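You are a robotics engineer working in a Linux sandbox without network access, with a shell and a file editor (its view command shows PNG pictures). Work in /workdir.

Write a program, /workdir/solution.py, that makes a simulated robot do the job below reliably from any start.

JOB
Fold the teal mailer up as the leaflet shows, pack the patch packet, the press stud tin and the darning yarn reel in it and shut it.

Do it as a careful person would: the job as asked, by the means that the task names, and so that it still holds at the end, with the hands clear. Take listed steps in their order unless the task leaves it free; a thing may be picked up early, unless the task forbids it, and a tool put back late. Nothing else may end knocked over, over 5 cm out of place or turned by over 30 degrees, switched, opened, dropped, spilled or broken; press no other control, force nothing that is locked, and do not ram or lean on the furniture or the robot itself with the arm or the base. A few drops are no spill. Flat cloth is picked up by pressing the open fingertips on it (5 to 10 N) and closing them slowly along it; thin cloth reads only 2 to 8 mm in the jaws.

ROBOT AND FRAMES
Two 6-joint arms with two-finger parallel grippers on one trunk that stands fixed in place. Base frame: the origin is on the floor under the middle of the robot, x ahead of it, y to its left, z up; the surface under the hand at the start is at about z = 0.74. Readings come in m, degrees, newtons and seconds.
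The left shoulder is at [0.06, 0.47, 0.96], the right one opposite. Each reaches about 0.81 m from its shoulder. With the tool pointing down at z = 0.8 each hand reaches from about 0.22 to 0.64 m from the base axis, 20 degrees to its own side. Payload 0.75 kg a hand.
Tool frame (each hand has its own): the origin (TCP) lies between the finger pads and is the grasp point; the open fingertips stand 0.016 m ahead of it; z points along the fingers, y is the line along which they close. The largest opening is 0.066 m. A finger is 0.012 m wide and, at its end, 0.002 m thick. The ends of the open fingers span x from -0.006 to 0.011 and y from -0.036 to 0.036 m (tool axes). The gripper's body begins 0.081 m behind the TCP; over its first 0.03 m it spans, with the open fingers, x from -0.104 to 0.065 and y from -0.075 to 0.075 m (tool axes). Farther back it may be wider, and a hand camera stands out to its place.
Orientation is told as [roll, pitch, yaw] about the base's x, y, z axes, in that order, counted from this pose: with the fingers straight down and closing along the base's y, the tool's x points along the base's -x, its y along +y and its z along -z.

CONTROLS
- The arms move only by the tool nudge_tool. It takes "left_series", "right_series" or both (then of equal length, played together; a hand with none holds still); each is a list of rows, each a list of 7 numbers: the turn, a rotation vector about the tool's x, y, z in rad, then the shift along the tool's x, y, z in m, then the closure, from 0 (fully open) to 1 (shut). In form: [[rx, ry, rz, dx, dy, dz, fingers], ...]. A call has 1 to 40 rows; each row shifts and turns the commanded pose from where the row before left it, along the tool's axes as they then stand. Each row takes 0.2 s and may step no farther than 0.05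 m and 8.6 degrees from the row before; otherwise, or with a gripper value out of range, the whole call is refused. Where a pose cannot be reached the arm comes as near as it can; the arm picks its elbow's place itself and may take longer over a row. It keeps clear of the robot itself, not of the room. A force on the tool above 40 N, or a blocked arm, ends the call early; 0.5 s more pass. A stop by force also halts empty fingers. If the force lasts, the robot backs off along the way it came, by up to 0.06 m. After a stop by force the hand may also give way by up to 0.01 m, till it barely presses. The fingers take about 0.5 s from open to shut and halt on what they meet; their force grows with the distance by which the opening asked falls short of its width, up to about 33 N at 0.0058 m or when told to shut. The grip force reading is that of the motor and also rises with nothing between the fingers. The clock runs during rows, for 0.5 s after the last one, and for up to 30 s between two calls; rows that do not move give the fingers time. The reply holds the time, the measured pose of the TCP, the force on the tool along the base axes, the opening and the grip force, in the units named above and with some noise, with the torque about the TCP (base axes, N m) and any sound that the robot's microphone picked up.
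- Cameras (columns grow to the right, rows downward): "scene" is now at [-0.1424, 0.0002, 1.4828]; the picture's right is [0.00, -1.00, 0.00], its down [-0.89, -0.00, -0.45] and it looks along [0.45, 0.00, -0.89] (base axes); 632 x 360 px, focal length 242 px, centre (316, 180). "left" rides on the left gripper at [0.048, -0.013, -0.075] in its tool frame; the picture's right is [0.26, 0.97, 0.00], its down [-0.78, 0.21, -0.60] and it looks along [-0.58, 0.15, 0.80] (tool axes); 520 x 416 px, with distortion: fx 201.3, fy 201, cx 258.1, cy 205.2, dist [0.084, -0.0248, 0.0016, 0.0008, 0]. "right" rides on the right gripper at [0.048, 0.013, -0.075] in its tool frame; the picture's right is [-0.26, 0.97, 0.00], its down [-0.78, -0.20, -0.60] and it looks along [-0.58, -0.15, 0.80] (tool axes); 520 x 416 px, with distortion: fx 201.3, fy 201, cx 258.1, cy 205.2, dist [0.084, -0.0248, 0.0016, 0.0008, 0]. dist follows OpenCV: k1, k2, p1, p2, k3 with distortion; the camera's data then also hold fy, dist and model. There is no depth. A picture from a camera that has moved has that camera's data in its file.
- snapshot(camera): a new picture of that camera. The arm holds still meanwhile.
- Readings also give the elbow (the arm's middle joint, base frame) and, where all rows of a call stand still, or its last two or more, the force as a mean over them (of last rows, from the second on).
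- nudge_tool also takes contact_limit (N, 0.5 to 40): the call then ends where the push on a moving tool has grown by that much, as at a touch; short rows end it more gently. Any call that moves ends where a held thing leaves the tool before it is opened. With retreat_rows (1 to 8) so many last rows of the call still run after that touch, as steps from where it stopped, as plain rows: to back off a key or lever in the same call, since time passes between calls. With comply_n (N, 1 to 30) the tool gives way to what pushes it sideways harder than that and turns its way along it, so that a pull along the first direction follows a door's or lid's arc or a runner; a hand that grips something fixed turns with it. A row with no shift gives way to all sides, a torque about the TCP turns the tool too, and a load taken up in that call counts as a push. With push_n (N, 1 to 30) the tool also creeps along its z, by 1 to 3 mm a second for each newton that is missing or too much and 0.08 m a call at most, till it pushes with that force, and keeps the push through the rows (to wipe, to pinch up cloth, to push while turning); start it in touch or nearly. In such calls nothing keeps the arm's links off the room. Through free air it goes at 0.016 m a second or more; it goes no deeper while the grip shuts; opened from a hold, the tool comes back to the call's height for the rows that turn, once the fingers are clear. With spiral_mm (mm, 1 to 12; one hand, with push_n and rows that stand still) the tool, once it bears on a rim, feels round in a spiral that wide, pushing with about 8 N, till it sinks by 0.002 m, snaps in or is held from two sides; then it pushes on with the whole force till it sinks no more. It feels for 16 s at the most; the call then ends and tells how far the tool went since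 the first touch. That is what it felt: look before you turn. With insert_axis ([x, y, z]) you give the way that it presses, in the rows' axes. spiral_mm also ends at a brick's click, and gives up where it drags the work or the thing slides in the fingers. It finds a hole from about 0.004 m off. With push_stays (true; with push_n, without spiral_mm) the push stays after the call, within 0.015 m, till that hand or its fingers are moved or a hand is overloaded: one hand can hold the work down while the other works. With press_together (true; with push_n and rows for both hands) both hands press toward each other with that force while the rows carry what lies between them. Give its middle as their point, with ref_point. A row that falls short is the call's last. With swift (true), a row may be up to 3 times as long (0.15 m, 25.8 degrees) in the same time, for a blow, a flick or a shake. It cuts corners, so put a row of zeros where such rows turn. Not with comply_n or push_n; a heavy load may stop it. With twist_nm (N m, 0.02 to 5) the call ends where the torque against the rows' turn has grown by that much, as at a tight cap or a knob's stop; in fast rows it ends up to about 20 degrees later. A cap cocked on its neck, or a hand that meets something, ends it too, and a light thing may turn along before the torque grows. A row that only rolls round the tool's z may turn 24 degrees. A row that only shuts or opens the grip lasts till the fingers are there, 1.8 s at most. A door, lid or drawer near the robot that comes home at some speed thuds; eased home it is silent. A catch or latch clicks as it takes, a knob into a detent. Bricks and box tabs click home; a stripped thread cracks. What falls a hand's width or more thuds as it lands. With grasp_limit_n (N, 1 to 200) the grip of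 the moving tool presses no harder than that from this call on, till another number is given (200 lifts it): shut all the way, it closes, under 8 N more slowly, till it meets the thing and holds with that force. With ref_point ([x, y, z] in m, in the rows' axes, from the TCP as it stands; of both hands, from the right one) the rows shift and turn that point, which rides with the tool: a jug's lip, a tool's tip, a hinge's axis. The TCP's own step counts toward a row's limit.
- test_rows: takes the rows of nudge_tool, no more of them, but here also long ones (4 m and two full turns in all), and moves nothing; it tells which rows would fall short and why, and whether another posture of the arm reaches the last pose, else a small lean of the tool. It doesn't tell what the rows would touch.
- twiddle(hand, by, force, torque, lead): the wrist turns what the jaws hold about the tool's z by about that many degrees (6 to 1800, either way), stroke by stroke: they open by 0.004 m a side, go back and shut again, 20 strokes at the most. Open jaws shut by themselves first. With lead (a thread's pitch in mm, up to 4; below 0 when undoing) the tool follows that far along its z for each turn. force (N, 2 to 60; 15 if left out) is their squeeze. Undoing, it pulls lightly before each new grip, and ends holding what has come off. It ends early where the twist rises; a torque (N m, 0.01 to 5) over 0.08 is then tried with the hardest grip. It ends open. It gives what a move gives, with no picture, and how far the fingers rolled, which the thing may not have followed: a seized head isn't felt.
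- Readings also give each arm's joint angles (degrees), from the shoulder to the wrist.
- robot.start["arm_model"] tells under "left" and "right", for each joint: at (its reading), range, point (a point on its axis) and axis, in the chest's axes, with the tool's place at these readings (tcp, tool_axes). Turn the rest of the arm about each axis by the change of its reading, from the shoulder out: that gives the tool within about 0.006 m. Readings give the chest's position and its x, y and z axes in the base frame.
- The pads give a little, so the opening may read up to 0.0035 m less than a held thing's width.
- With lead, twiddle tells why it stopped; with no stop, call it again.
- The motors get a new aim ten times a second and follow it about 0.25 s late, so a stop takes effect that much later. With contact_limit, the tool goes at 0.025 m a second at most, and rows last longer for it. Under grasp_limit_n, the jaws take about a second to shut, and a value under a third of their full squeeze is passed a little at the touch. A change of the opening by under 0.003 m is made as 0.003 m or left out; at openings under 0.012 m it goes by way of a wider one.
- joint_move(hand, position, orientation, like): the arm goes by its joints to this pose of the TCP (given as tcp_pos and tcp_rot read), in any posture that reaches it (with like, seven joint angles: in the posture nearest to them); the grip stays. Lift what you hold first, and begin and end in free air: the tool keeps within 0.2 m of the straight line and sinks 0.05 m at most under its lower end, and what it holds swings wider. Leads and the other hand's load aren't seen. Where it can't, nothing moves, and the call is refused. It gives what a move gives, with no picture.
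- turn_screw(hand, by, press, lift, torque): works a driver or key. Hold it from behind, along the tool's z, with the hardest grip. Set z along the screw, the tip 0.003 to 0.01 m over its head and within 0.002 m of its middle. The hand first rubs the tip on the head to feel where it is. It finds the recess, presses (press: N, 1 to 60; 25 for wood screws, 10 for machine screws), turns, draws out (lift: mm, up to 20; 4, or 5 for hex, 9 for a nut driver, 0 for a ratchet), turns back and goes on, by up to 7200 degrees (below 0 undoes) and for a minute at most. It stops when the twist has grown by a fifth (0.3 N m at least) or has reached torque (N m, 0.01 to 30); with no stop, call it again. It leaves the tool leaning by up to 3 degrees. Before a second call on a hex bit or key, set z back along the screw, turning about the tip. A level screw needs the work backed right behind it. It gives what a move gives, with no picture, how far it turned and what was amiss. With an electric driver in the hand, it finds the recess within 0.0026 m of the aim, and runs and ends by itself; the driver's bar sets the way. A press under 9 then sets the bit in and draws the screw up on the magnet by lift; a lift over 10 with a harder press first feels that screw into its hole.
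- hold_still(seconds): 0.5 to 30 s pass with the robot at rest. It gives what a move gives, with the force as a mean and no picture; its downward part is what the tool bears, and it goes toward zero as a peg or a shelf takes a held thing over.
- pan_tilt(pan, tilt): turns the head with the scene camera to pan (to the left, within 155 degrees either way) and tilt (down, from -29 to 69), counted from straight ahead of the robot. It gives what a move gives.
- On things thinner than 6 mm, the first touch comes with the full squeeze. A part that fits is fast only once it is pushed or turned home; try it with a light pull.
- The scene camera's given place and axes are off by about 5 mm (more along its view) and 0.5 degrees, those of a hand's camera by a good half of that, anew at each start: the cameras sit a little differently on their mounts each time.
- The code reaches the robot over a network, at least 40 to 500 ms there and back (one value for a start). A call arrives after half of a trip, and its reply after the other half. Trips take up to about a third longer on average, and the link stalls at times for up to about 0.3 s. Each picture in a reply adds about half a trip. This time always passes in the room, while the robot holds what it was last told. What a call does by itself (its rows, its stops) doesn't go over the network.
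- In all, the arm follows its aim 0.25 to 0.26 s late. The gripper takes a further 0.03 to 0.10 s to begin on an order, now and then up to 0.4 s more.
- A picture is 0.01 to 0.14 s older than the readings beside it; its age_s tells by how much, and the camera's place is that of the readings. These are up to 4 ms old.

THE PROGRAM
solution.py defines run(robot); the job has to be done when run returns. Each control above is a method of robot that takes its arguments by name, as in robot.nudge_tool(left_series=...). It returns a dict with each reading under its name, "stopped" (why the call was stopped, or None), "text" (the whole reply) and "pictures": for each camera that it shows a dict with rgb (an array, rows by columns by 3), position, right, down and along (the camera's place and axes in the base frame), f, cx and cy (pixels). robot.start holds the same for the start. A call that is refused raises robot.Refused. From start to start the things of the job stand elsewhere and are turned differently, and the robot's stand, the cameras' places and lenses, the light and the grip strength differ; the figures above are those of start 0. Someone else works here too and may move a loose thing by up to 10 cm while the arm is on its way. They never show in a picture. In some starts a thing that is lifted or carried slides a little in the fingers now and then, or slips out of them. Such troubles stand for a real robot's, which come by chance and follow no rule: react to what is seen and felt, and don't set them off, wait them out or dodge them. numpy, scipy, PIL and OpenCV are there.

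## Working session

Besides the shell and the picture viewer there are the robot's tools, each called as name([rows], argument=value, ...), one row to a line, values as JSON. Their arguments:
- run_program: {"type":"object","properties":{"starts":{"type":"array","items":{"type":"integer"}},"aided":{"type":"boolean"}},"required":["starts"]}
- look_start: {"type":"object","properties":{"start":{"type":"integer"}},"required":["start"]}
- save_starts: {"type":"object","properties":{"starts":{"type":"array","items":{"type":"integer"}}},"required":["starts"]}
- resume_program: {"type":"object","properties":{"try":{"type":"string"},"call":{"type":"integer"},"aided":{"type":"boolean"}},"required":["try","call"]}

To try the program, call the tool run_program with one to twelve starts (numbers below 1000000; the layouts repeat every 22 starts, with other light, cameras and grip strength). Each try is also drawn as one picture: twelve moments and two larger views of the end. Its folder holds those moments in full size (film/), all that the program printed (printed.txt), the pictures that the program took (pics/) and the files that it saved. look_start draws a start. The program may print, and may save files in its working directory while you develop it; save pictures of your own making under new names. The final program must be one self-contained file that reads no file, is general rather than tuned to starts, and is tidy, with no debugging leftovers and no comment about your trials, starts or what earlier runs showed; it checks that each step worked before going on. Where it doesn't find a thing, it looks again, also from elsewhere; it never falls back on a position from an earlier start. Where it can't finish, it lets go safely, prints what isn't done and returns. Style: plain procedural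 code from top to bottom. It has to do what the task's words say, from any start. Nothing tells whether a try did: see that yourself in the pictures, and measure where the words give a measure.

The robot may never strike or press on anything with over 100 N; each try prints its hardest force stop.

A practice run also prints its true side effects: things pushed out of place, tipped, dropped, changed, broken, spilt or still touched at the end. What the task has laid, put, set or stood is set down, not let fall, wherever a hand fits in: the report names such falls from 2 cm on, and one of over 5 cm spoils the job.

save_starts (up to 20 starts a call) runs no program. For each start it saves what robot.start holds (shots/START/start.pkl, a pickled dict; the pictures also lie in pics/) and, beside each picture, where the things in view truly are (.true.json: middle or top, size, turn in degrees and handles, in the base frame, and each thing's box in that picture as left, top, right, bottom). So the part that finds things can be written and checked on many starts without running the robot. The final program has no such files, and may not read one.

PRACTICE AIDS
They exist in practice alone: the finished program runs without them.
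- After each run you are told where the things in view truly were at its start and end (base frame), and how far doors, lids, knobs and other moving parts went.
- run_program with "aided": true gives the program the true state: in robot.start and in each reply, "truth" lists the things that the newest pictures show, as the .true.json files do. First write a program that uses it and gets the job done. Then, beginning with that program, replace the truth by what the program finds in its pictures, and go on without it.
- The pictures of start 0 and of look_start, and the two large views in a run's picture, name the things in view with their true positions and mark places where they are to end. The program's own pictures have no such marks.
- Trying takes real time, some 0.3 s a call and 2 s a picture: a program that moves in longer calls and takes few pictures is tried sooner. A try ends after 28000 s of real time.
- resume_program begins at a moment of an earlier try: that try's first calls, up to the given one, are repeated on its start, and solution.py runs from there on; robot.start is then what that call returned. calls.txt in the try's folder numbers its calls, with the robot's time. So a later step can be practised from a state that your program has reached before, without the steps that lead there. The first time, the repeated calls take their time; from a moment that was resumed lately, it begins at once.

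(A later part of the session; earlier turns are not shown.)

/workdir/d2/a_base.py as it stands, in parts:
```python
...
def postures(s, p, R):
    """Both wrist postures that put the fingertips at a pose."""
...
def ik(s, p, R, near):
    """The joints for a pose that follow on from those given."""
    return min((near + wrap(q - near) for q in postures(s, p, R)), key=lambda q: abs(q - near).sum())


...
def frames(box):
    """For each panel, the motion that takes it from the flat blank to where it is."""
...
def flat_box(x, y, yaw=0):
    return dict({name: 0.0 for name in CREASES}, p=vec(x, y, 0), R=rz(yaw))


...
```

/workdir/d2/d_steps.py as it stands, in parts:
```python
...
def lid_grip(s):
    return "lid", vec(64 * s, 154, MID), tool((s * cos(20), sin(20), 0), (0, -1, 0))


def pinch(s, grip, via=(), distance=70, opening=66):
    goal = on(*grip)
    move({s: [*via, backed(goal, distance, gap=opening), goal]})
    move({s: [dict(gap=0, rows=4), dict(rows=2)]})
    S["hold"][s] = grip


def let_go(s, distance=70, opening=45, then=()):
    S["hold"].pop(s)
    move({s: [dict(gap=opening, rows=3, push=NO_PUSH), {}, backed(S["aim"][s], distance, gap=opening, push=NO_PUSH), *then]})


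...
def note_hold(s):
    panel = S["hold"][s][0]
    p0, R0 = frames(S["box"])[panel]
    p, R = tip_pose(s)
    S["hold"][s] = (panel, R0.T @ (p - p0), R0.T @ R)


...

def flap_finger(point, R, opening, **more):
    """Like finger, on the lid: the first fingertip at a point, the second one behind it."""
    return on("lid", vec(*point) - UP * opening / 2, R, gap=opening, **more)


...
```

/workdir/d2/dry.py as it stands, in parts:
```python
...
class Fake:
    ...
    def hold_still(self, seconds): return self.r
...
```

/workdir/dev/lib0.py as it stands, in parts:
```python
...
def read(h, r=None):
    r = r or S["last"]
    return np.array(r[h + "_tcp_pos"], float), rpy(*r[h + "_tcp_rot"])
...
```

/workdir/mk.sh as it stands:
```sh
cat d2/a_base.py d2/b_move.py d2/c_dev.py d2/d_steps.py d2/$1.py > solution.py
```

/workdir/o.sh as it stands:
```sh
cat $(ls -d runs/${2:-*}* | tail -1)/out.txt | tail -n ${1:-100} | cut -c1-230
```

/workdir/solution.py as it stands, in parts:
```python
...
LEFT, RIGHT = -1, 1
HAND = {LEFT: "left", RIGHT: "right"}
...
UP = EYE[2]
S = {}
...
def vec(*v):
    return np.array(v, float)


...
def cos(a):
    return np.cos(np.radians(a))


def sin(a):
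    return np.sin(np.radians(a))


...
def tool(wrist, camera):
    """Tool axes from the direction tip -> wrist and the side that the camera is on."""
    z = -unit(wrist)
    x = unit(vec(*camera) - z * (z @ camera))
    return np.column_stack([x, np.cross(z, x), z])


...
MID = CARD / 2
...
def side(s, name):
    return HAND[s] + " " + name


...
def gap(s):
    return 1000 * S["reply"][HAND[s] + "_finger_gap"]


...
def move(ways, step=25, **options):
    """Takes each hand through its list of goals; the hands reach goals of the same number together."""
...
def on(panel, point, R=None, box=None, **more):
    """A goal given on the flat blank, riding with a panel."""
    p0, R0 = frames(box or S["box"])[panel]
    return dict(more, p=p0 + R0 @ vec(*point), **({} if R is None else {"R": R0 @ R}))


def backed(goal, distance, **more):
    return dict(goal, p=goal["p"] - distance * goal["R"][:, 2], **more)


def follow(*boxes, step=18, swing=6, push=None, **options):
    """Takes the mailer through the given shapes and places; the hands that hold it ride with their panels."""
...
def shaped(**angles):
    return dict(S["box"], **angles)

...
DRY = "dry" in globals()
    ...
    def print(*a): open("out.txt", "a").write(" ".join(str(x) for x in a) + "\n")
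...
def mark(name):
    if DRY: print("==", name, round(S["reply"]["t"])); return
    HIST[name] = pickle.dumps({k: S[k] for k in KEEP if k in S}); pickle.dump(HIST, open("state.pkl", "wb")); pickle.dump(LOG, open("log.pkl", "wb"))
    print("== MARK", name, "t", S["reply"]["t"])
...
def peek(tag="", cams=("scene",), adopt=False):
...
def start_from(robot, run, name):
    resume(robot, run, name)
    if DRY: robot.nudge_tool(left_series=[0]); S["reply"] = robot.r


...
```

View /workdir/v/a.png

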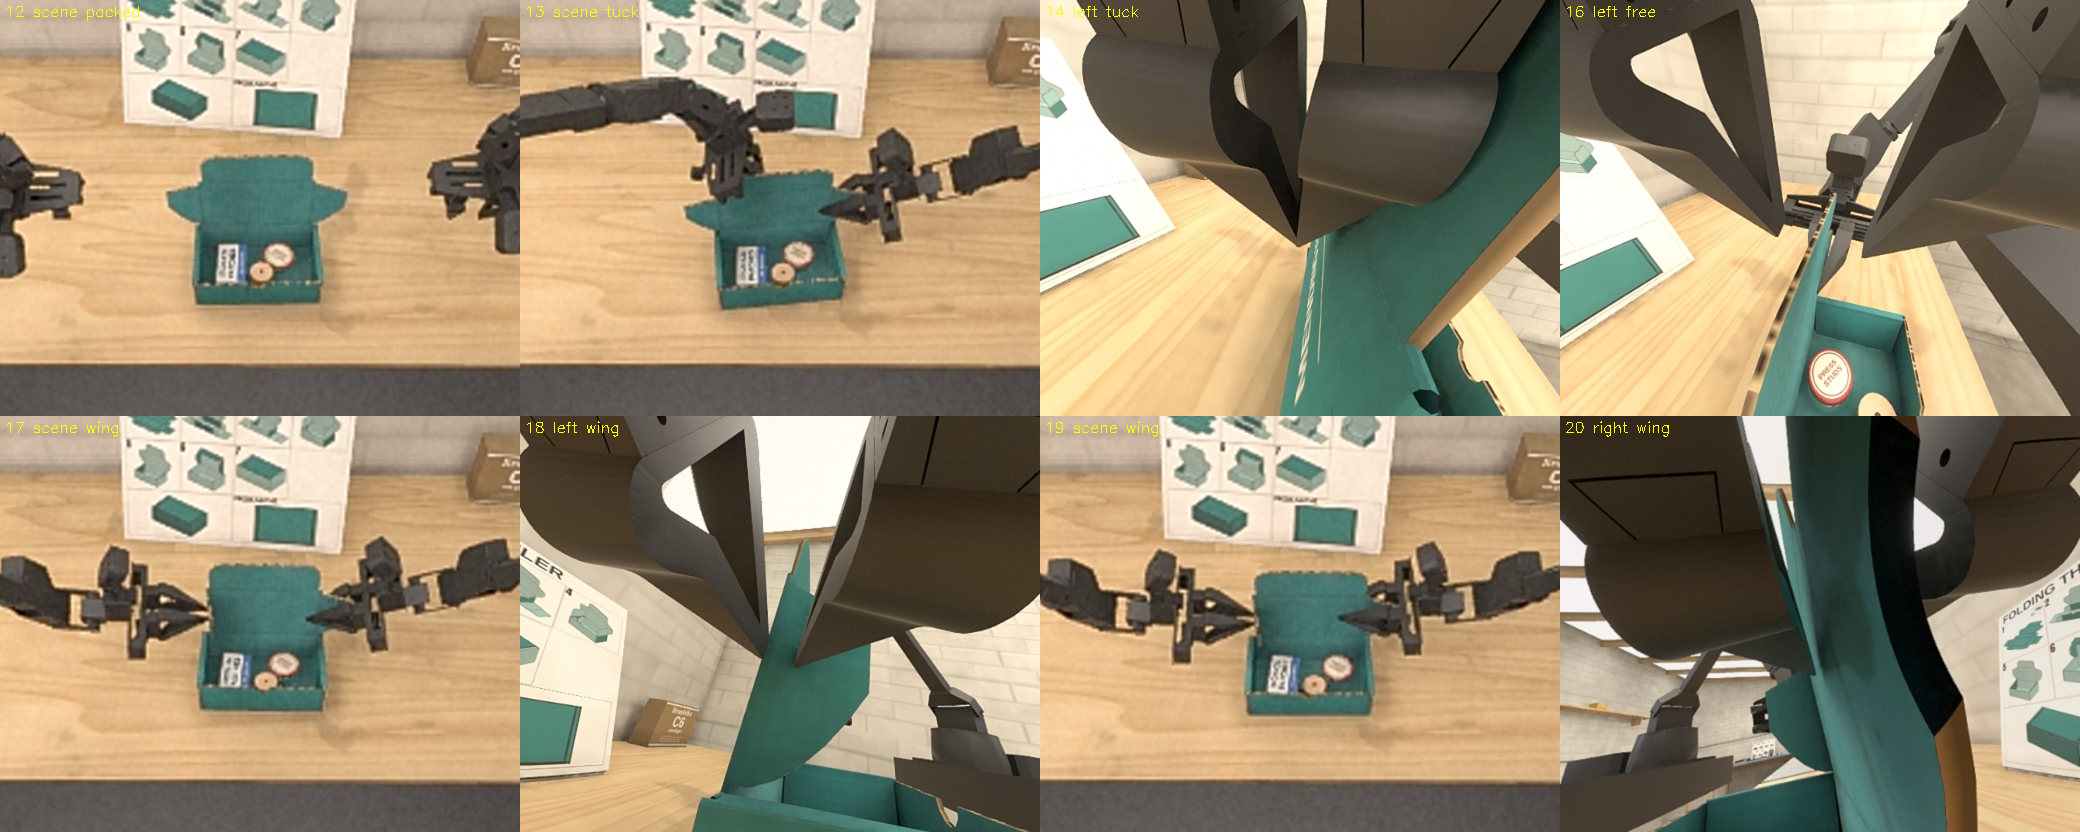

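```bash
cd /workdir
cat d2/dry.py; cat call.sh; sh call.sh 029 packed
```

```text
# dry run: python3 d2/dry.py  (runs solution.py on a perfect fake robot, prints clearances per move)
import sys, functools, pickle
from scipy.spatial import ConvexHull
dry = True
exec(open(sys.argv[1] if len(sys.argv) > 1 else '/workdir/solution.py').read())
def boxpts(x, y, z): return [(a, b, c) for a in x for b in y for c in z]
def hulls(s, gap):
    g = gap / 2; H = {}
    for t, k in ((1, "f+"), (-1, "f-")):
        H[k] = boxpts((-6, 6), (t * g, t * (g + 2)), (16,)) + boxpts((-22, 24), (t * g, t * (g + 19)), (-47,)) + boxpts((-22, 28), (t * g, t * (g + 23)), (-58,)) + boxpts((-22, 20), (t * g, t * (g + 23)), (-81,))
    H["rail"] = boxpts((-24, 20), (-75, 75), (-81, -111)); H["motor"] = boxpts((-28, 28), (-32, 32), (-111, -222)); y = 15 * s
    H["cam"] = boxpts((42, 65), (y - 12, y + 12), (-73, -97)) + boxpts((20,), (y - 5, y + 5), (-90, -98))
    H["bump"] = [(x, y, z) for y in (-21, 21) for x, z in ((-63, -114), (-102, -96), (-111, -117), (-73, -140), (-30, -114), (-30, -135))]
    return {k: np.array(v, float) - [0, 0, 16] for k, v in H.items()}
def _samp(P, d=7):
    P = np.array(P, float); out = []
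    for a, b in zip(P, np.roll(P, -1, 0)):
        k = max(1, int(np.linalg.norm(b - a) / 4)); out += [a + (b - a) * i / k for i in range(k)]
    out += [(x, y) for x in np.arange(P[:, 0].min() + 2, P[:, 0].max(), d) for y in np.arange(P[:, 1].min() + 2, P[:, 1].max(), d) if cv2.pointPolygonTest(P.astype(np.float32), (x, y), False) > 0]
    return np.c_[np.array(out), np.full(len(out), 1.4)]
SAMP = {k: _samp(v[3]) for k, v in PANELS.items()}
@functools.lru_cache(None)
def planes(s, gap): return {k: np.unique(ConvexHull(v).equations.round(4), axis=0) for k, v in hulls(s, gap).items()}
@functools.lru_cache(None)
def hpts(s, gap):
    o = []
    for v in hulls(s, gap).values():
        for t in ConvexHull(v).simplices:
            a, b, c = v[t]; o += [a, b, c] + [x * u + y * (1 - u) for u in (.25, .5, .75) for x, y in ((a, b), (b, c), (a, c))]
    return np.unique(np.array(o).round(1), axis=0)
def dist(s, aim, P, parts):
    Q = (P - aim["p"]) @ aim["R"]; best = (999, "", 0)
    for k, E in planes(s, max(3, round(aim["gap"]))).items():
        if k[0] not in parts: continue
        d = (Q @ E[:, :3].T + E[:, 3]).max(1); i = d.argmin()
        if d[i] < best[0]: best = (d[i], k, i)
    return best
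FRAMES = []
def dev_check(tracks, shapes):
    n = max(len(t) for t in tracks.values()); W = {}; qs = dict(S["joints"])
    def note(k, v, what=""):
        if k not in W or v < W[k][0]: W[k] = (v, what)
    for i in range(n):
        box = shapes[i] if shapes else S.get("box") or flat_box(0, 350); F = frames(box)
        C = np.vstack([SAMP[k] @ F[k][1].T + F[k][0] for k in PANELS]); N = np.concatenate([[k] * len(SAMP[k]) for k in PANELS])
        aims = {s: tracks[s][min(i, len(tracks[s]) - 1)] if s in tracks else S["aim"][s] for s in HAND}
        pts = {s: hpts(s, max(3, round(a["gap"]))) @ a["R"].T + a["p"] for s, a in aims.items()}
        FRAMES.append((box, aims))
        if shapes: note("boxz", C[:, 2].min() - 1.4, short(N[C[:, 2].argmin()]))
        note("hands", min(dist(LEFT, aims[LEFT], pts[RIGHT], "frmcb")[0], dist(RIGHT, aims[RIGHT], pts[LEFT], "frmcb")[0]), "@%d" % i)
        for s in tracks:
            h = HAND[s][0].upper(); a = aims[s]; P = pts[s]; body = hpts(s, max(3, round(a["gap"])))[:, 2] < -45
            d, k, j = dist(s, a, C, "rmcb"); note(h + "body", d - 1.4, "%s/%s@%d" % (k, short(N[j]), i))
            m = N != (S["hold"][s][0] if s in S["hold"] else "")
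            d, k, j = dist(s, a, C[m], "f"); note(h + "fing", d - 1.4, "%s@%d" % (short(N[m][j]), i))
            note(h + "table", P[body, 2].min()); note(h + "plat", np.maximum(P[:, 1] - 179, P[:, 2] - 95).min())
            q = ik(s, a["p"], a["R"], qs[s]); note(h + "jump", 25 - abs(q - qs[s]).max(), "@%d" % i); qs[s] = q
            mg = np.minimum(JOINT_HIGH - q, q - JOINT_LOW); note(h + "joint", mg.min(), "q%d=%d@%d" % (mg.argmin(), q[mg.argmin()], i)); note(h + "q4", abs(q[4]))
            note(h + "reach", 605 - np.linalg.norm(a["p"] - WRIST * a["R"][:, 2] - shoulder(s)))
    lim = dict(boxz=-1, hands=25, body=18, fing=4, table=25, plat=20, jump=3, joint=8, q4=12, reach=25)
    import inspect; fr = [f for f in inspect.stack() if f.function not in ("dev_check", "move", "follow", "<module>")][0]
    bad = " ".join("%s=%.0f%s" % (k, v, "(" + w + ")" if w else "") for k, (v, w) in W.items() if v < lim[k if k in lim else k[1:]])
    if bad: print("  f%d-%d %s:%d" % (len(FRAMES) - n, len(FRAMES) - 1, fr.function, fr.lineno), bad)
class Fake:
    class Refused(Exception): pass
    def __init__(self):
        self.start = pickle.load(open('/workdir/shots/6/start.pkl', 'rb')); self.r = dict(self.start)
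    def nudge_tool(self, left_series=None, right_series=None, **kw):
        self.r = dict(self.r, t=self.r["t"] + 0.2 * len(left_series or right_series) + 0.8, stopped=None, text="")
        for s in HAND:
            q = S["joints"][s] - joint_error(s, S["joints"][s]); p, R = fk(s, q); h = HAND[s]
            self.r[h + "_tcp_pos"] = TO_TABLE.T @ (p - TIP * R[:, 2] + TABLE_Z * UP) / 1000
            self.r[h + "_tcp_rot"] = Rotation.from_matrix(TO_TABLE.T @ R @ np.diag([-1., 1, -1])).as_euler("xyz", degrees=True)
            self.r[h + "_joint angles"] = np.insert(q, 2, 0); self.r[h + "_finger_gap"] = max(S["aim"][s]["gap"], 2.2) / 1000
        return self.r
    def pan_tilt(self, **kw): return self.r
    def hold_still(self, seconds): return self.r
def draw(idx, name='/workdir/v/a.png'):
    rows = []
    for i in idx:
        box, aims = FRAMES[i]; F = frames(box); row = []
        for V in (np.array([[1, 0, 0], [0, -1, 0]]), np.array([[1, 0, 0], [0, 0, -1]]), np.array([[0, 1, 0], [0, 0, -1]])):
            im = np.full((300, 480, 3), 255, np.uint8); f = lambda P: (((P - [0, 375, 0]) @ V.T) * 0.8 + [240, 170 if V[1, 1] else 290]).astype(np.int32)
            for k, v in PANELS.items(): cv2.polylines(im, [f(np.c_[v[3], np.full(len(v[3]), 1.4)] @ F[k][1].T + F[k][0])], True, (120, 120, 0))
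            for s, a in aims.items():
                for P in hulls(s, a["gap"]).values(): cv2.polylines(im, [cv2.convexHull(f(P @ a["R"].T + a["p"]))], True, (0, 0, 200) if s > 0 else (200, 0, 0))
            cv2.putText(im, str(i), (3, 15), 0, 0.5, (0, 0, 0)); row.append(im)
        rows.append(np.hstack(row))
    cv2.imwrite(name, np.vstack(rows))
run(Fake())
if len(sys.argv) > 2: draw([int(a) for a in sys.argv[2:]])
# usage: sh call.sh RUN mark -> call number
d=$(ls -d runs/$1* | tail -1); t=$(grep "MARK $2 " $d/out.txt | tail -1 | awk '{print $5}'); awk -v t=$t '$2<=t+0.05 && $4!="snapshot"{n=$1} END{print n}' $d/calls.txt
186
```

```bash
cd /workdir && python3 - <<'E'
s=open('d2/d_steps.py').read()
i=s.index('def flap_finger')
s=s[:i]+'''def flap_stroke(crease, outward, R):
    """Goals for a fingertip d beyond a crease of the lid and h in front of it; the other finger is behind."""
    return lambda d, h, opening, **more: on("lid", vec(*crease, MID) + d * vec(*outward, 0) + (h - opening / 2) * UP, R, gap=opening, **more)


def wing(s):
    at = flap_stroke((82.5 * s, 178), (s, 0), tool((s * cos(8), sin(8), 0), (0, -1, 0)))
    ready = at(32, -14, 50)
    move({s: [backed(ready, 40, wrist=1), ready, at(32, 0, 50), at(29, 18, 52), at(17, 31, 54), at(0, 35, 54)]})
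    peek("wing90", ("scene", HAND[s]))
    move({s: [at(-18, 33, 52), at(-31, 28, 44, rows=2)]})
    peek("wing130", ("scene", HAND[s]))
    move({s: [at(-33, 18, 24, rows=3), at(-33, 2, 0, rows=3), dict(rows=2)]})
    peek("wing", ("scene", HAND[s]))
    print("gap", gap(s))
    return [at(-28, 24, 34, rows=2), at(-8, 34, 48), at(25, 30, 44), at(80, 30, 44)]


def tuck_stroke():
    return flap_stroke((0, 216.4), (0, 1), tool((-0.55, 1, 0), (-1, 0, 0)))


def tuck():
    at = tuck_stroke()
    ready = at(38, -14, 50)
    move({LEFT: [backed(ready, 35, wrist=1), ready, at(38, 0, 50), at(34, 20, 54), at(20, 35, 58)]})
    peek("tuck60", ("scene", "left"))
    move({LEFT: [at(0, 39, 58)]})
    peek("tuck90", ("scene", "left"))
    move({LEFT: [at(-18, 35, 50, rows=2), at(-20, 31, 35, rows=3)]})
    peek("tuck120", ("scene", "left"))
'''
open('d2/d_steps.py','w').write(s)
E
cat > d2/r10.py <<'E'
def run(robot):
    start_from(robot, "029", "packed")
    pinch(RIGHT, lid_grip(RIGHT), via=[backed(on(*lid_grip(RIGHT)), 90, gap=50, wrist=1)], opening=50)
    peek("held", adopt=True)
    out_left = wing(LEFT)
    if DRY: S["box"]["left wing"] = 175
    let_go(RIGHT, 80, opening=30)
    peek("L holds", adopt=True)
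    out_right = wing(RIGHT)
    if DRY: S["box"]["right wing"] = 175
    move({LEFT: out_left})
    peek("wings", ("scene", "left"), adopt=True)
    mark("wings")
    move({LEFT: [on("lid", (-130, 260, 0))]})
    tuck()
    mark("tuck")
E
sh mk.sh r10 && python3 d2/dry.py solution.py
```

```text
  f20-25 pinch:422 Rfing=-1(Rwing@3)
  f26-49 wing:587 Lfing=-2(Lwing@20)
  f50-52 wing:589 Lbody=17(rail/Lwing@2)
  f53-60 wing:591 Lbody=15(rail/Lwing@3) Lfing=-2(Lwing@5)
gap 2.2
  f61-68 let_go:428 Rfing=3(Rwing@0)
  f69-76 wing:587 Rfing=-2(Rwing@4)
  f77-79 wing:589 Rbody=17(rail/Rwing@2)
  f80-87 wing:591 Rbody=15(rail/Rwing@2) Rfing=-2(Rwing@5)
gap 2.2
  f88-95 run:620 Lfing=3(lid@0)
== wings 28
  f100-115 tuck:604 Lfing=-1(tuck@13)
  f116-116 tuck:606 Lbody=14(cam/tuck@0)
  f117-121 tuck:608 Lbody=3(rail/tuck@4) Lfing=3(lid@4)
== tuck 37
```

resume_program(try="029_start6", call=186, aided=true)

```text
start 6: the program ran to its end; ended at 332 s after 36 calls; force stops 0; side effects: mk box flap is still touched; picture: runs/030_start6/film.png
truly, at the start (base frame, m): teal mailer middle [0.371, -0.022, 0.741], turned -92.0 degrees; patch packet middle [0.523, 0.274, 0.749], turned 18.0 degrees; teal mailer inside top [0.375, -0.022, 0.743], turned -92.0 degrees; press stud tin middle [0.378, -0.311, 0.75], turned -125.0 degrees; darning yarn reel middle [0.505, -0.221, 0.755], turned -123.0 degrees; teal mailer right front ear middle [0.286, -0.133, 0.741], turned to -0.0 degrees (shut 90.0, open 0.0); teal mailer right outer wall middle [0.367, -0.144, 0.741], turned to -0.0 degrees (shut 90.0, open 0.0); teal mailer right wall top middle [0.367, -0.176, 0.741], turned to 0.0 degrees (shut 90.0, open 0.0); teal mailer right inner wall middle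 [0.366, -0.208, 0.741], turned to 0.0 degrees (shut 90.0, open 0.0); teal mailer left outer wall middle [0.375, 0.101, 0.741], turned to -0.0 degrees (shut 90.0, open 0.0); teal mailer left front ear middle [0.293, 0.094, 0.741], turned to -0.0 degrees (shut 90.0, open 0.0); teal mailer left wall top middle [0.376, 0.133, 0.741], turned to 0.0 degrees (shut 90.0, open 0.0); teal mailer right back ear middle [0.449, -0.138, 0.741], turned to 0.0 degrees (shut 90.0, open 0.0); teal mailer front wall middle [0.288, -0.019, 0.741], turned to 0.0 degrees (shut 90.0, open 0.0); teal mailer left inner wall middle [0.377, 0.165, 0.741], turned to 0.0 degrees (shut 90.0, open 0.0); teal mailer left back ear middle [0.456, 0.09, 0.741], turned to 0.0 degrees (shut 90.0, open 0.0)
truly, at the end (base frame, m): teal mailer middle [0.337, -0.004, 0.75], turned -87.0 degrees; patch packet middle [0.341, 0.037, 0.761], turned 0.0 degrees; teal mailer inside top [0.34, -0.004, 0.752], turned -87.0 degrees; press stud tin middle [0.357, -0.037, 0.764], turned -122.0 degrees; darning yarn reel middle [0.314, -0.013, 0.763], turned -119.0 degrees; teal mailer lid middle [0.352, -0.003, 0.86], turned to 21.3 degrees (shut 90.0, open 0.0); teal mailer tuck flap middle [0.311, -0.005, 0.926], turned to 2.0 degrees (shut 90.0, open 0.0); teal mailer right lid wing middle [0.356, -0.106, 0.86], turned to 1.4 degrees (shut 90.0, open 0.0); teal mailer left lid wing middle [0.343, 0.099, 0.858], turned to 12.1 degrees (shut 90.0, open 0.0); teal mailer back wall middle [0.385, -0.002, 0.787], turned to 91.3 degrees (shut 90.0, open 0.0); teal mailer right wall top middle [0.332, -0.094, 0.808], turned to 83.2 degrees (shut 90.0, open 0.0); teal mailer left wall top middle [0.323, 0.086, 0.807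], turned to 86.0 degrees (shut 90.0, open 0.0); teal mailer right inner wall middle [0.336, -0.09, 0.78], turned to 96.1 degrees (shut 90.0, open 0.0); teal mailer left inner wall middle [0.328, 0.082, 0.779], turned to 93.3 degrees (shut 90.0, open 0.0); teal mailer left outer wall middle [0.328, 0.089, 0.779], turned to 89.5 degrees (shut 90.0, open 0.0); teal mailer front wall middle [0.279, -0.007, 0.77], turned to 89.5 degrees (shut 90.0, open 0.0)
truly, parts that move: teal mailer right front ear turns from 90 (shut) to 0 (open) degrees: -0 at the start, -0 to 89.5 on the way, 89.5 at the end; teal mailer right outer wall turns from 90 (shut) to 0 (open) degrees: -0 at the start, -0 to 89.6 on the way, 89.6 at the end; teal mailer right wall top turns from 90 (shut) to 0 (open) degrees: 0 at the start, 0 to 83.2 on the way, 83.2 at the end; teal mailer right inner wall turns from 90 (shut) to 0 (open) degrees: 0 at the start, 0 to 96.1 on the way, 96.1 at the end; teal mailer left outer wall turns from 90 (shut) to 0 (open) degrees: -0 at the start, -0 to 89.5 on the way, 89.5 at the end; teal mailer left front ear turns from 90 (shut) to 0 (open) degrees: -0 at the start, -0 to 89.5 on the way, 89.5 at the end; teal mailer left wall top turns from 90 (shut) to 0 (open) degrees: 0 at the start, 0 to 86 on the way, 86 at the end; teal mailer right back ear turns from 90 (shut) to 0 (open) degrees: 0 at the start, 0 to 89.5 on the way, 89.5 at the end
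```

```bash
cd /workdir && sh o.sh 100 030 | sed 's/Lfe=90.\? //; s/Rfe=90.\? //; s/Lbe=90.\? //; s/Rbe=90.\? //; s/Louter.*//' && python3 lv.py 030 1 2 3 4 5 6 8 9 c=4 s=0.8
```

```text
held #0 t 298 p [ -0.5 376.9  -0. ] r [0.1 0.  1. ] front=89 back=89 lid=5 
     hold right lid dp [-1.8 -1.5  0.9] dr [-0.5  0.1  0.1] gap 2.0 err [-1.8 -1.  -1.4] F [ 4. -7.  4.]
wing90 #2 t 304 p [ 10.  368.9   0.2] r [ 0.1  0.1 10.5] front=90 back=90 lid=4 Lwing=24 Rwing=4 
     hold right lid dp [-1.2 -1.6 -0.2] dr [ 0.3 -8.9  0.9] gap 3.5 err [-0.2  0.5 -1.2] F [4. 1. 4.]
wing130 #4 t 306 p [ 20.2 376.    2.2] r [-2.2 -0.2 10.6] front=91 back=90 lid=6 Lwing=18 Rwing=5 
     hold right lid dp [-1.7 -1.5  0. ] dr [  1.  -10.5   0.8] gap 4.0 err [ 9.  10.2 -1.4] F [14.  2.  6.]
wing #6 t 309 p [ 12.8 391.8   1.7] r [-1.   0.4  0.9] front=89 back=90 lid=5 Lwing=28 
     hold right lid dp [-1.5 -1.4  1. ] dr [-0.1 -1.8  0.5] gap 2.0 err [12.4 14.  -1. ] F [17. -1.  7.]
gap 0.0
L holds #7 t 312 p [ 18.5 380.    0.2] r [0.3 0.  7.1] front=89? back=90 lid=7 Lwing=12 
wing90 #9 t 315 p [  3.3 355.2   0.1] r [ 0.1  0.  -4.1] front=89? back=91 lid=7 Lwing=12 Rwing=3 
wing130 #11 t 316 p [  2.3 351.7   0.1] r [-0.  -0.  -5.6] front=89? back=91 lid=7 Lwing=12 
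wing #13 t 319 p [  2.3 351.8   0. ] r [ 0.  -0.  -5.6] front=89? back=91 lid=7 Lwing=12 
gap 0.0
wings #15 t 322 p [  3.7 337.7   0.1] r [0.2 0.  2.8] front=89 back=91 lid=7 Lwing=12 
== MARK wings t 321.9
tuck60 #17 t 328 p [  3.6 337.9   0.4] r [0.4 0.  2.8] front=90 back=91 lid=23 tuck=5 Lwing=12 
tuck90 #19 t 329 p [  3.8 337.3   7.9] r [8.4 0.2 2.8] front=90 back=91 lid=21 tuck=4 Lwing=12 
tuck120 #21 t 332 p [  4.  337.1   8.5] r [9.1 0.1 2.7] front=90 back=91 lid=21 tuck=2 Lwing=12 
== MARK tuck t 331.6
```

View /workdir/v/a.png

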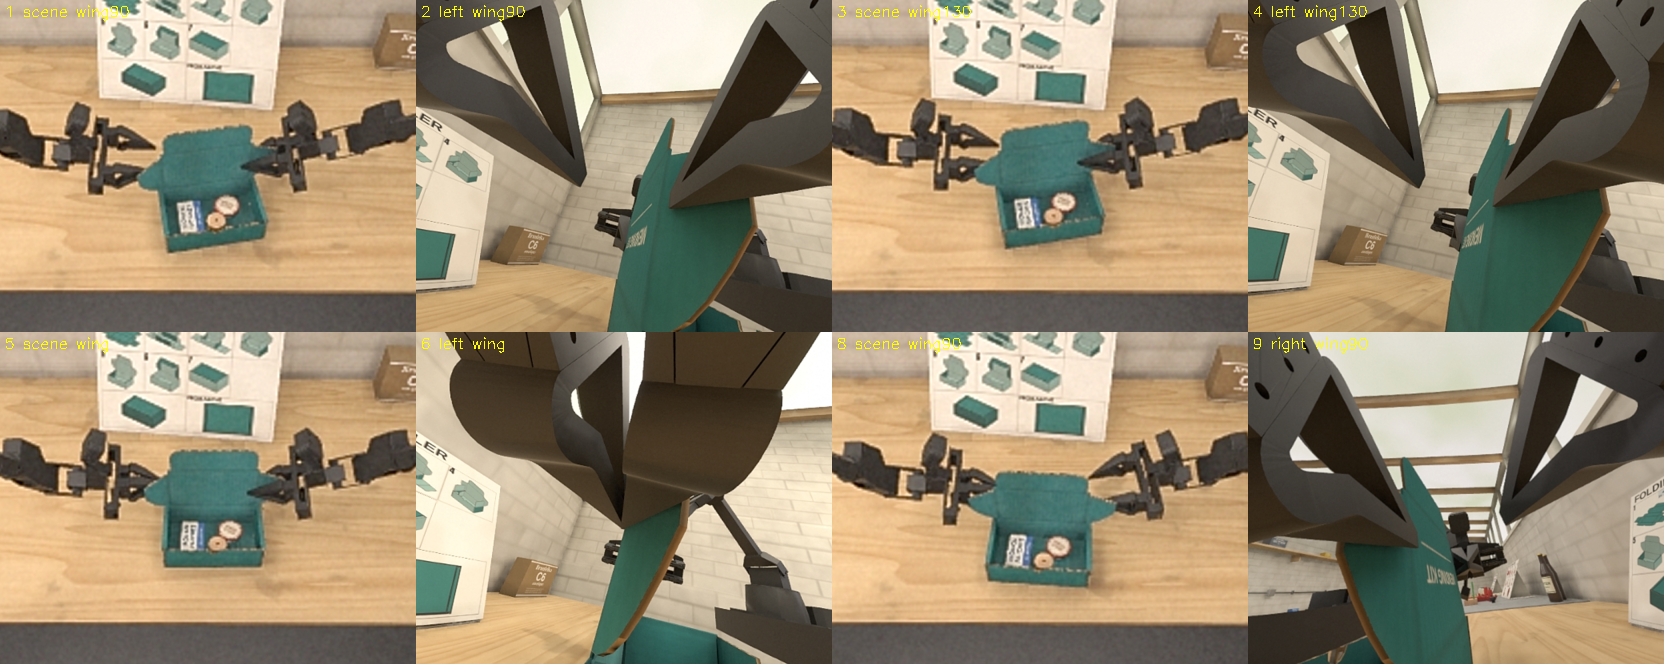

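```bash
cd /workdir
python3 - <<'E'
s=open('d2/d_steps.py').read()
i=s.index('def wing(s)')
s=s[:i]+'''def wing_grip(s):
    return side(s, "wing"), vec(106 * s, 170, MID), tool((s * cos(25), sin(25), 0), (0, -1, 0))


def crease_flaps():
    pinch(RIGHT, wing_grip(RIGHT), via=[backed(on(*wing_grip(RIGHT)), 90, gap=50, wrist=1)], opening=50)
    grip = "tuck", vec(-58, 246, MID), tool((-cos(15), sin(15), 0), (0, -1, 0))
    pinch(LEFT, grip, via=[backed(on(*grip), 90, gap=50, wrist=1)], opening=50)
    peek("held", adopt=True)
    for s in HAND:
        note_hold(s)
    follow(shaped(lid=0, tuck=30))
    follow(shaped(lid=-6, tuck=75), push={LEFT: (0, 0, -4)})
    peek("tuck75")
    follow(shaped(lid=-8, tuck=115), push={LEFT: (0, 0, -4)})
    S["reply"] = S["robot"].hold_still(seconds=3)
    peek("tuck115", ("scene", "left"))
    follow(shaped(lid=0, tuck=70))
    let_go(LEFT, 80, opening=24)
    peek("tuck free", ("scene", "left"), adopt=True)
    mark("tuck")
    pinch(LEFT, wing_grip(LEFT), opening=40)
    peek("held", adopt=True)
    for s in HAND:
        note_hold(s)
    wings = lambda left, right: shaped(**{"left wing": left, "right wing": right})
    for shape in (wings(60, 60), wings(105, 60), wings(60, 105)):
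        follow(shape)
        S["reply"] = S["robot"].hold_still(seconds=2.5)
        peek("wings")
    follow(wings(62, 62))
    S["hold"].clear()
    move({s: [dict(gap=20, rows=3), {}, backed(S["aim"][s], 50, gap=20)] for s in HAND})
    peek("wings free", adopt=True)
    mark("creased")


def squeeze_wings():
    def at(s, angle, opening, d=34, **more):
        return flap_stroke((82.5 * s, 175), (s, 0), tool((s * cos(8), sin(8), 0), (0, -1, 0)))(d * cos(angle), d * sin(angle), opening, **more)
    move({s: [backed(at(s, 55, 54), 45), at(s, 50, 54), at(s, 70, 54, rows=2), at(s, 90, 54, rows=2)] for s in HAND})
    peek("wings90", ("scene", "left"))
    move({s: [at(s, 110, 50, rows=2), at(s, 130, 38, rows=2)] for s in HAND})
    peek("wings130", ("scene", "left"))
    move({s: [at(s, 145, 24, 36, rows=2), at(s, 160, 14, 36, rows=2)] for s in HAND})
    S["reply"] = S["robot"].hold_still(seconds=3.5)
    peek("wings160", ("scene", "left"))
    move({s: [at(s, 135, 34, rows=2), at(s, 95, 48, rows=2), backed(at(s, 90, 48), 60)] for s in HAND})
    peek("wings free", ("scene", "left"), adopt=True)
    mark("wings")
'''
open('d2/d_steps.py','w').write(s)
E
cat > d2/r10.py <<'E'
def run(robot):
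    start_from(robot, "029", "packed")
    crease_flaps()
    squeeze_wings()
E
sh mk.sh r10 && python3 d2/dry.py solution.py
```

```text
  f19-24 pinch:422 Rfing=0(Rwing@3)
  f46-51 pinch:422 Lfing=0(tuck@3)
  f52-56 crease_flaps:595 Ljoint=-1(q5=-171@4)
  f57-63 crease_flaps:596 Ljoint=-55(q5=-225@6)
  f64-70 crease_flaps:598 Ljoint=-99(q5=-269@6)
  f71-77 crease_flaps:601 Ljoint=-94(q5=-264@0)
  f78-85 let_go:428 Lfing=2(tuck@0) Ljoint=-60(q5=-229@7)
== tuck 25
  f86-98 pinch:421 Ljoint=-51(q5=-221@0)
  f99-104 pinch:422 Lfing=0(Lwing@3)
  f105-114 crease_flaps:611 Rjoint=-48(q3=218@9) Ljoint=-53(q3=222@9)
  f115-122 crease_flaps:611 Rjoint=-48(q3=218@0) Ljoint=-118(q3=288@7)
  f123-130 crease_flaps:611 Rjoint=-117(q3=286@7) Ljoint=-114(q3=283@0)
  f131-138 crease_flaps:614 Rjoint=-112(q3=282@0) Ljoint=-57(q3=227@7)
  f139-144 crease_flaps:616 Lfing=2(Lwing@0) Ljoint=-63(q3=232@5) Rfing=2(Rwing@0) Rjoint=-58(q3=228@5)
== creased 43
  f145-159 squeeze_wings:624 Lfing=-4(Lwing@14) Ljoint=-43(q3=212@0) Rfing=-4(Rwing@14) Rjoint=-38(q3=207@0)
  f160-163 squeeze_wings:626 Lfing=-8(Lwing@3) Rfing=-8(Rwing@3)
  f164-167 squeeze_wings:628 Lfing=-8(Lwing@3) Rfing=-8(Rwing@3)
  f168-174 squeeze_wings:631 Lfing=-7(Lwing@0) Rfing=-7(Rwing@0)
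== wings 52
```

```bash
cd /workdir && cat d2/q.py && cat > /tmp/t1.py <<'E'
exec(open('/workdir/d2/a_base.py').read())
np.set_printoptions(precision=0,suppress=True,linewidth=200)
tray=dict(flat_box(0,378),front=90,back=90,lid=3)
def show(s,grip,shapes):
    for w in (0,1):
        q=None; out=[]
        for sh in shapes:
            p0,R0=frames(dict(tray,**sh))[grip[0]]; p=p0+R0@grip[1]; R=R0@grip[2]
            q=postures(s,p,R)[w] if q is None else ik(s,p,R,q); out.append(q[3:])
        print('   w',w,*out)
for psi in (15,45,70):
  for cam in (-1,1):
    print('tuck psi',psi,'cam',cam); show(-1,("tuck",vec(-58,246,MID),tool((-cos(psi),sin(psi),0),(cam*sin(psi),cam*cos(psi),0))),[dict(tuck=t,lid=3-t/10) for t in (0,20,40,60,80,100,115)])
for phi in (0,25,45,65):
  for cam in (-1,1):
    print('wing phi',phi,'cam',cam); show(-1,("left wing",vec(-106,170,MID),tool((-cos(phi),sin(phi),0),(cam*sin(phi),cam*cos(phi),0))),[{"left wing":t} for t in (0,15,30,45,60,75,90,105)])
E
python3 /tmp/t1.py
```

```text
import sys
src=open('/workdir/d2/dry.py').read().split('class Fake')[0].replace("exec(open(sys.argv[1] if len(sys.argv) > 1 else '/workdir/solution.py').read())","exec(''.join(open('/workdir/d2/%s.py'%f).read() for f in ('a_base','b_move','c_dev','d_steps')))")
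exec(src)
def cloud(box,skip=()):
    F=frames(box); ks=[k for k in PANELS if k not in skip]
    return np.vstack([SAMP[k]@F[k][1].T+F[k][0] for k in ks]),np.concatenate([[k]*len(SAMP[k]) for k in ks])
def rep(tag,s,g,box,gp=3,skip=()):
    a=dict(g,gap=gp); C,N=cloud(box); d,k,j=dist(s,a,C,"rmcb"); C2,N2=cloud(box,skip); d2,k2,j2=dist(s,a,C2,"f"); H=hpts(s,gp); P=H@a["R"].T+a["p"]
    print("%-14s"%tag,"body %3.0f %-12s fing %3.0f %-7s tab %3.0f plat %3.0f reach %3.0f"%(d-1.4,k+"/"+short(N[j]),d2-1.4,short(N2[j2]),P[H[:,2]<-45,2].min(),np.maximum(P[:,1]-179,P[:,2]-95).min(),605-np.linalg.norm(a["p"]-WRIST*a["R"][:,2]-shoulder(s))),*[q[3:].round().astype(int) for q in postures(s,a["p"],a["R"])])
tuck psi 15 cam -1
   w 0 [ 100.   58. -135.] [ 108.   55. -159.] [ 117.   55. -185.] [ 126.   58. -210.] [ 133.   64. -234.] [ 136.   71. -255.] [ 137.   76. -269.]
   w 1 [-80. -58.  45.] [-72. -55.  21.] [-63. -55.  -5.] [-54. -58. -30.] [-47. -64. -54.] [-44. -71. -75.] [-43. -76. -89.]
tuck psi 15 cam 1
   w 0 [100.  58.  45.] [108.  55.  21.] [117.  55.  -5.] [126.  58. -30.] [133.  64. -54.] [136.  71. -75.] [137.  76. -89.]
   w 1 [ -80.  -58. -135.] [ -72.  -55. -159.] [ -63.  -55. -185.] [ -54.  -58. -210.] [ -47.  -64. -234.] [ -44.  -71. -255.] [ -43.  -76. -269.]
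tuck psi 45 cam -1
   w 0 [ 51.  45. -86.] [  59.   26. -105.] [ 116.   12. -172.] [ 178.   26. -244.] [ 187.   49. -263.] [ 187.   71. -275.] [ 184.   85. -283.]
   w 1 [-129.  -45.   94.] [-121.  -26.   75.] [-64. -12.   8.] [ -2. -26. -64.] [  7. -49. -83.] [  7. -71. -95.] [   4.  -85. -103.]
tuck psi 45 cam 1
   w 0 [51. 45. 94.] [59. 26. 75.] [116.  12.   8.] [178.  26. -64.] [187.  49. -83.] [187.  71. -95.] [ 184.   85. -103.]
   w 1 [-129.  -45.  -86.] [-121.  -26. -105.] [ -64.  -12. -172.] [  -2.  -26. -244.] [   7.  -49. -263.] [   7.  -71. -275.] [   4.  -85. -283.]
tuck psi 70 cam -1
   w 0 [ 14.  63. -51.] [ -3.  42. -42.] [-41.  27. -10.] [-95.  32.  40.] [-120.   52.   62.] [-132.   74.   69.] [-139.   89.   69.]
   w 1 [-166.  -63.  129.] [-183.  -42.  138.] [-221.  -27.  170.] [-275.  -32.  220.] [-300.  -52.  242.] [-312.  -74.  249.] [-319.  -89.  249.]
tuck psi 70 cam 1
   w 0 [ 14.  63. 129.] [ -3.  42. 138.] [-41.  27. 170.] [-95.  32. 220.] [-120.   52.  242.] [-132.   74.  249.] [-139.   89.  249.]
   w 1 [-166.  -63.  -51.] [-183.  -42.  -42.] [-221.  -27.  -10.] [-275.  -32.   40.] [-300.  -52.   62.] [-312.  -74.   69.] [-319.  -89.   69.]
wing phi 0 cam -1
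   w 0 [ 110.   80. -157.] [ 131.   78. -169.] [ 155.   80. -178.] [ 182.   82. -183.] [ 209.   82. -188.] [ 233.   81. -196.] [ 252.   84. -207.] [ 267.   91. -218.]
   w 1 [-70. -80.  23.] [-49. -78.  11.] [-25. -80.   2.] [  2. -82.  -3.] [ 29. -82.  -8.] [ 53. -81. -16.] [ 72. -84. -27.] [ 87. -91. -38.]
wing phi 0 cam 1
   w 0 [110.  80.  23.] [131.  78.  11.] [155.  80.   2.] [182.  82.  -3.] [209.  82.  -8.] [233.  81. -16.] [252.  84. -27.] [267.  91. -38.]
   w 1 [ -70.  -80. -157.] [ -49.  -78. -169.] [ -25.  -80. -178.] [   2.  -82. -183.] [  29.  -82. -188.] [  53.  -81. -196.] [  72.  -84. -207.] [  87.  -91. -218.]
wing phi 25 cam -1
   w 0 [  93.   55. -139.] [ 118.   46. -152.] [ 150.   41. -168.] [ 186.   41. -185.] [ 220.   44. -201.] [ 248.   51. -214.] [ 269.   60. -223.] [ 284.   72. -230.]
   w 1 [-87. -55.  41.] [-62. -46.  28.] [-30. -41.  12.] [  6. -41.  -5.] [ 40. -44. -21.] [ 68. -51. -34.] [ 89. -60. -43.] [104. -72. -50.]
wing phi 25 cam 1
   w 0 [93. 55. 41.] [118.  46.  28.] [150.  41.  12.] [186.  41.  -5.] [220.  44. -21.] [248.  51. -34.] [269.  60. -43.] [284.  72. -50.]
   w 1 [ -87.  -55. -139.] [ -62.  -46. -152.] [ -30.  -41. -168.] [   6.  -41. -185.] [  40.  -44. -201.] [  68.  -51. -214.] [  89.  -60. -223.] [ 104.  -72. -230.]
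wing phi 45 cam -1
   w 0 [  64.   41. -108.] [  76.   27. -107.] [ 100.   12. -115.] [ 38.  -6. -37.] [ 86. -19. -69.] [103. -34. -71.] [115. -48. -70.] [124. -62. -68.]
   w 1 [-116.  -41.   72.] [-104.  -27.   73.] [-80. -12.  65.] [-142.    6.  143.] [-94.  19. 111.] [-77.  34. 109.] [-65.  48. 110.] [-56.  62. 112.]
wing phi 45 cam 1
   w 0 [64. 41. 72.] [76. 27. 73.] [100.  12.  65.] [ 38.  -6. 143.] [ 86. -19. 111.] [103. -34. 109.] [115. -48. 110.] [124. -62. 112.]
   w 1 [-116.  -41. -108.] [-104.  -27. -107.] [ -80.  -12. -115.] [-142.    6.  -37.] [-94.  19. -69.] [-77.  34. -71.] [-65.  48. -70.] [-56.  62. -68.]
wing phi 65 cam -1
   w 0 [ 26.  46. -69.] [ 21.  37. -50.] [ 10.  31. -24.] [-7. 29.  7.] [-21.  33.  37.] [-29.  40.  60.] [-32.  49.  76.] [-31.  59.  90.]
   w 1 [-154.  -46.  111.] [-159.  -37.  130.] [-170.  -31.  156.] [-187.  -29.  187.] [-201.  -33.  217.] [-209.  -40.  240.] [-212.  -49.  256.] [-211.  -59.  270.]
wing phi 65 cam 1
   w 0 [ 26.  46. 111.] [ 21.  37. 130.] [ 10.  31. 156.] [ -7.  29. 187.] [-21.  33. 217.] [-29.  40. 240.] [-32.  49. 256.] [-31.  59. 270.]
   w 1 [-154.  -46.  -69.] [-159.  -37.  -50.] [-170.  -31.  -24.] [-187.  -29.    7.] [-201.  -33.   37.] [-209.  -40.   60.] [-212.  -49.   76.] [-211.  -59.   90.]
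```

```bash
cd /workdir && python3 - <<'E'
s=open('d2/d_steps.py').read()
i=s.index('def wing_grip(s)'); j=s.index('def squeeze_wings')
s=s[:i]+'''def crease_wings():
    grips = {s: (side(s, "wing"), vec(107 * s, 176, MID), tool((s * cos(65), sin(65), 0), (s, 0, 0))) for s in HAND}
    move({s: [backed(on(*grip), 60, gap=40, wrist=1), on(*grip), dict(gap=0, rows=4), dict(rows=2)] for s, grip in grips.items()})
    S["hold"].update(grips)
    peek("held", adopt=True)
    for s in HAND:
        note_hold(s)
    wings = lambda left, right: shaped(**{"left wing": left, "right wing": right})
    for shape in (wings(60, 60), wings(108, 66), wings(66, 108)):
        follow(shape, push={s: (-2 * s, 0, 0) for s in HAND})
        S["reply"] = S["robot"].hold_still(seconds=2.5)
        peek("wings")
    follow(wings(62, 62))
    S["hold"].clear()
    move({s: [dict(gap=16, rows=3), {}, backed(S["aim"][s], 50, gap=16)] for s in HAND})
    peek("wings free", adopt=True)
    mark("creased")


def crease_tuck():
    grip = "tuck", vec(-15, 248, MID), tool((-cos(70), sin(70), 0), (-1, 0, 0))
    pinch(LEFT, grip, via=[backed(on(*grip), 60, gap=40, wrist=1)], distance=40, opening=40)
    peek("held", adopt=True)
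    note_hold(LEFT)
    follow(shaped(lid=-4, tuck=30))
    follow(shaped(lid=-14, tuck=75), push={LEFT: (0, 0, -4)})
    peek("tuck75")
    follow(shaped(lid=-18, tuck=115), push={LEFT: (0, 0, -4)})
    S["reply"] = S["robot"].hold_still(seconds=3)
    peek("tuck115", ("scene", "left"))
    follow(shaped(lid=-5, tuck=70))
    let_go(LEFT, 50, opening=24)
    peek("tuck free", ("scene", "left"), adopt=True)
    mark("tuck")


'''+s[j:]
s=s.replace('move({s: [backed(at(s, 55, 54), 45), at(s, 50, 54)','move({s: [backed(at(s, 50, 54), 45, wrist=1), at(s, 50, 54)')
open('d2/d_steps.py','w').write(s)
E
cat > d2/r10.py <<'E'
def run(robot):
    start_from(robot, "029", "packed")
    crease_wings()
    squeeze_wings()
    if DRY: S["box"].update({"left wing": 92, "right wing": 92})
    crease_tuck()
E
sh mk.sh r10 && python3 d2/dry.py solution.py
```

```text
  f0-22 crease_wings:586 Lfing=0(Lwing@20) Rfing=0(Rwing@20)
  f33-41 crease_wings:593 hands=10(@8) Lbody=11(rail/tuck@8)
  f42-49 crease_wings:593 hands=10(@7) Lbody=17(rail/tuck@0) Rbody=11(rail/tuck@7)
  f50-57 crease_wings:596 hands=18(@0) Rbody=17(rail/tuck@0)
  f58-64 crease_wings:598 Lfing=1(Lwing@0) Rfing=1(Rwing@0)
== creased 19
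  f65-95 squeeze_wings:623 Lfing=-4(Lwing@30) Rfing=-4(Rwing@30)
  f96-99 squeeze_wings:625 Lfing=-8(Lwing@3) Rfing=-8(Rwing@3)
  f100-103 squeeze_wings:627 Lfing=-8(Lwing@3) Rfing=-8(Rwing@3)
  f104-110 squeeze_wings:630 Lfing=-7(Lwing@0) Rfing=-7(Rwing@0)
== wings 31
  f128-133 pinch:422 Lfing=0(tuck@3)
  f144-150 crease_tuck:611 Lbody=7(rail/front@6)
  f157-163 let_go:428 Lfing=2(tuck@0)
== tuck 47
```

```bash
cd /workdir && sed -i 's/wings(60, 60), wings(108, 66), wings(66, 108)/wings(55, 55), wings(106, 55), wings(55, 106)/; s/shaped(lid=-18, tuck=115)/shaped(lid=-22, tuck=114)/' d2/d_steps.py && sh mk.sh r10 && python3 d2/dry.py solution.py | grep -v fing=.*fing
```

```text
  f33-41 crease_wings:593 hands=24(@8) Lbody=12(rail/tuck@8)
  f42-50 crease_wings:593 hands=23(@7) Rbody=13(rail/tuck@8)
== creased 19
== wings 31
  f129-134 pinch:422 Lfing=0(tuck@3)
  f145-150 crease_tuck:611 Lbody=16(rail/Ltop@5)
  f156-162 let_go:428 Lfing=2(tuck@0)
== tuck 47
```

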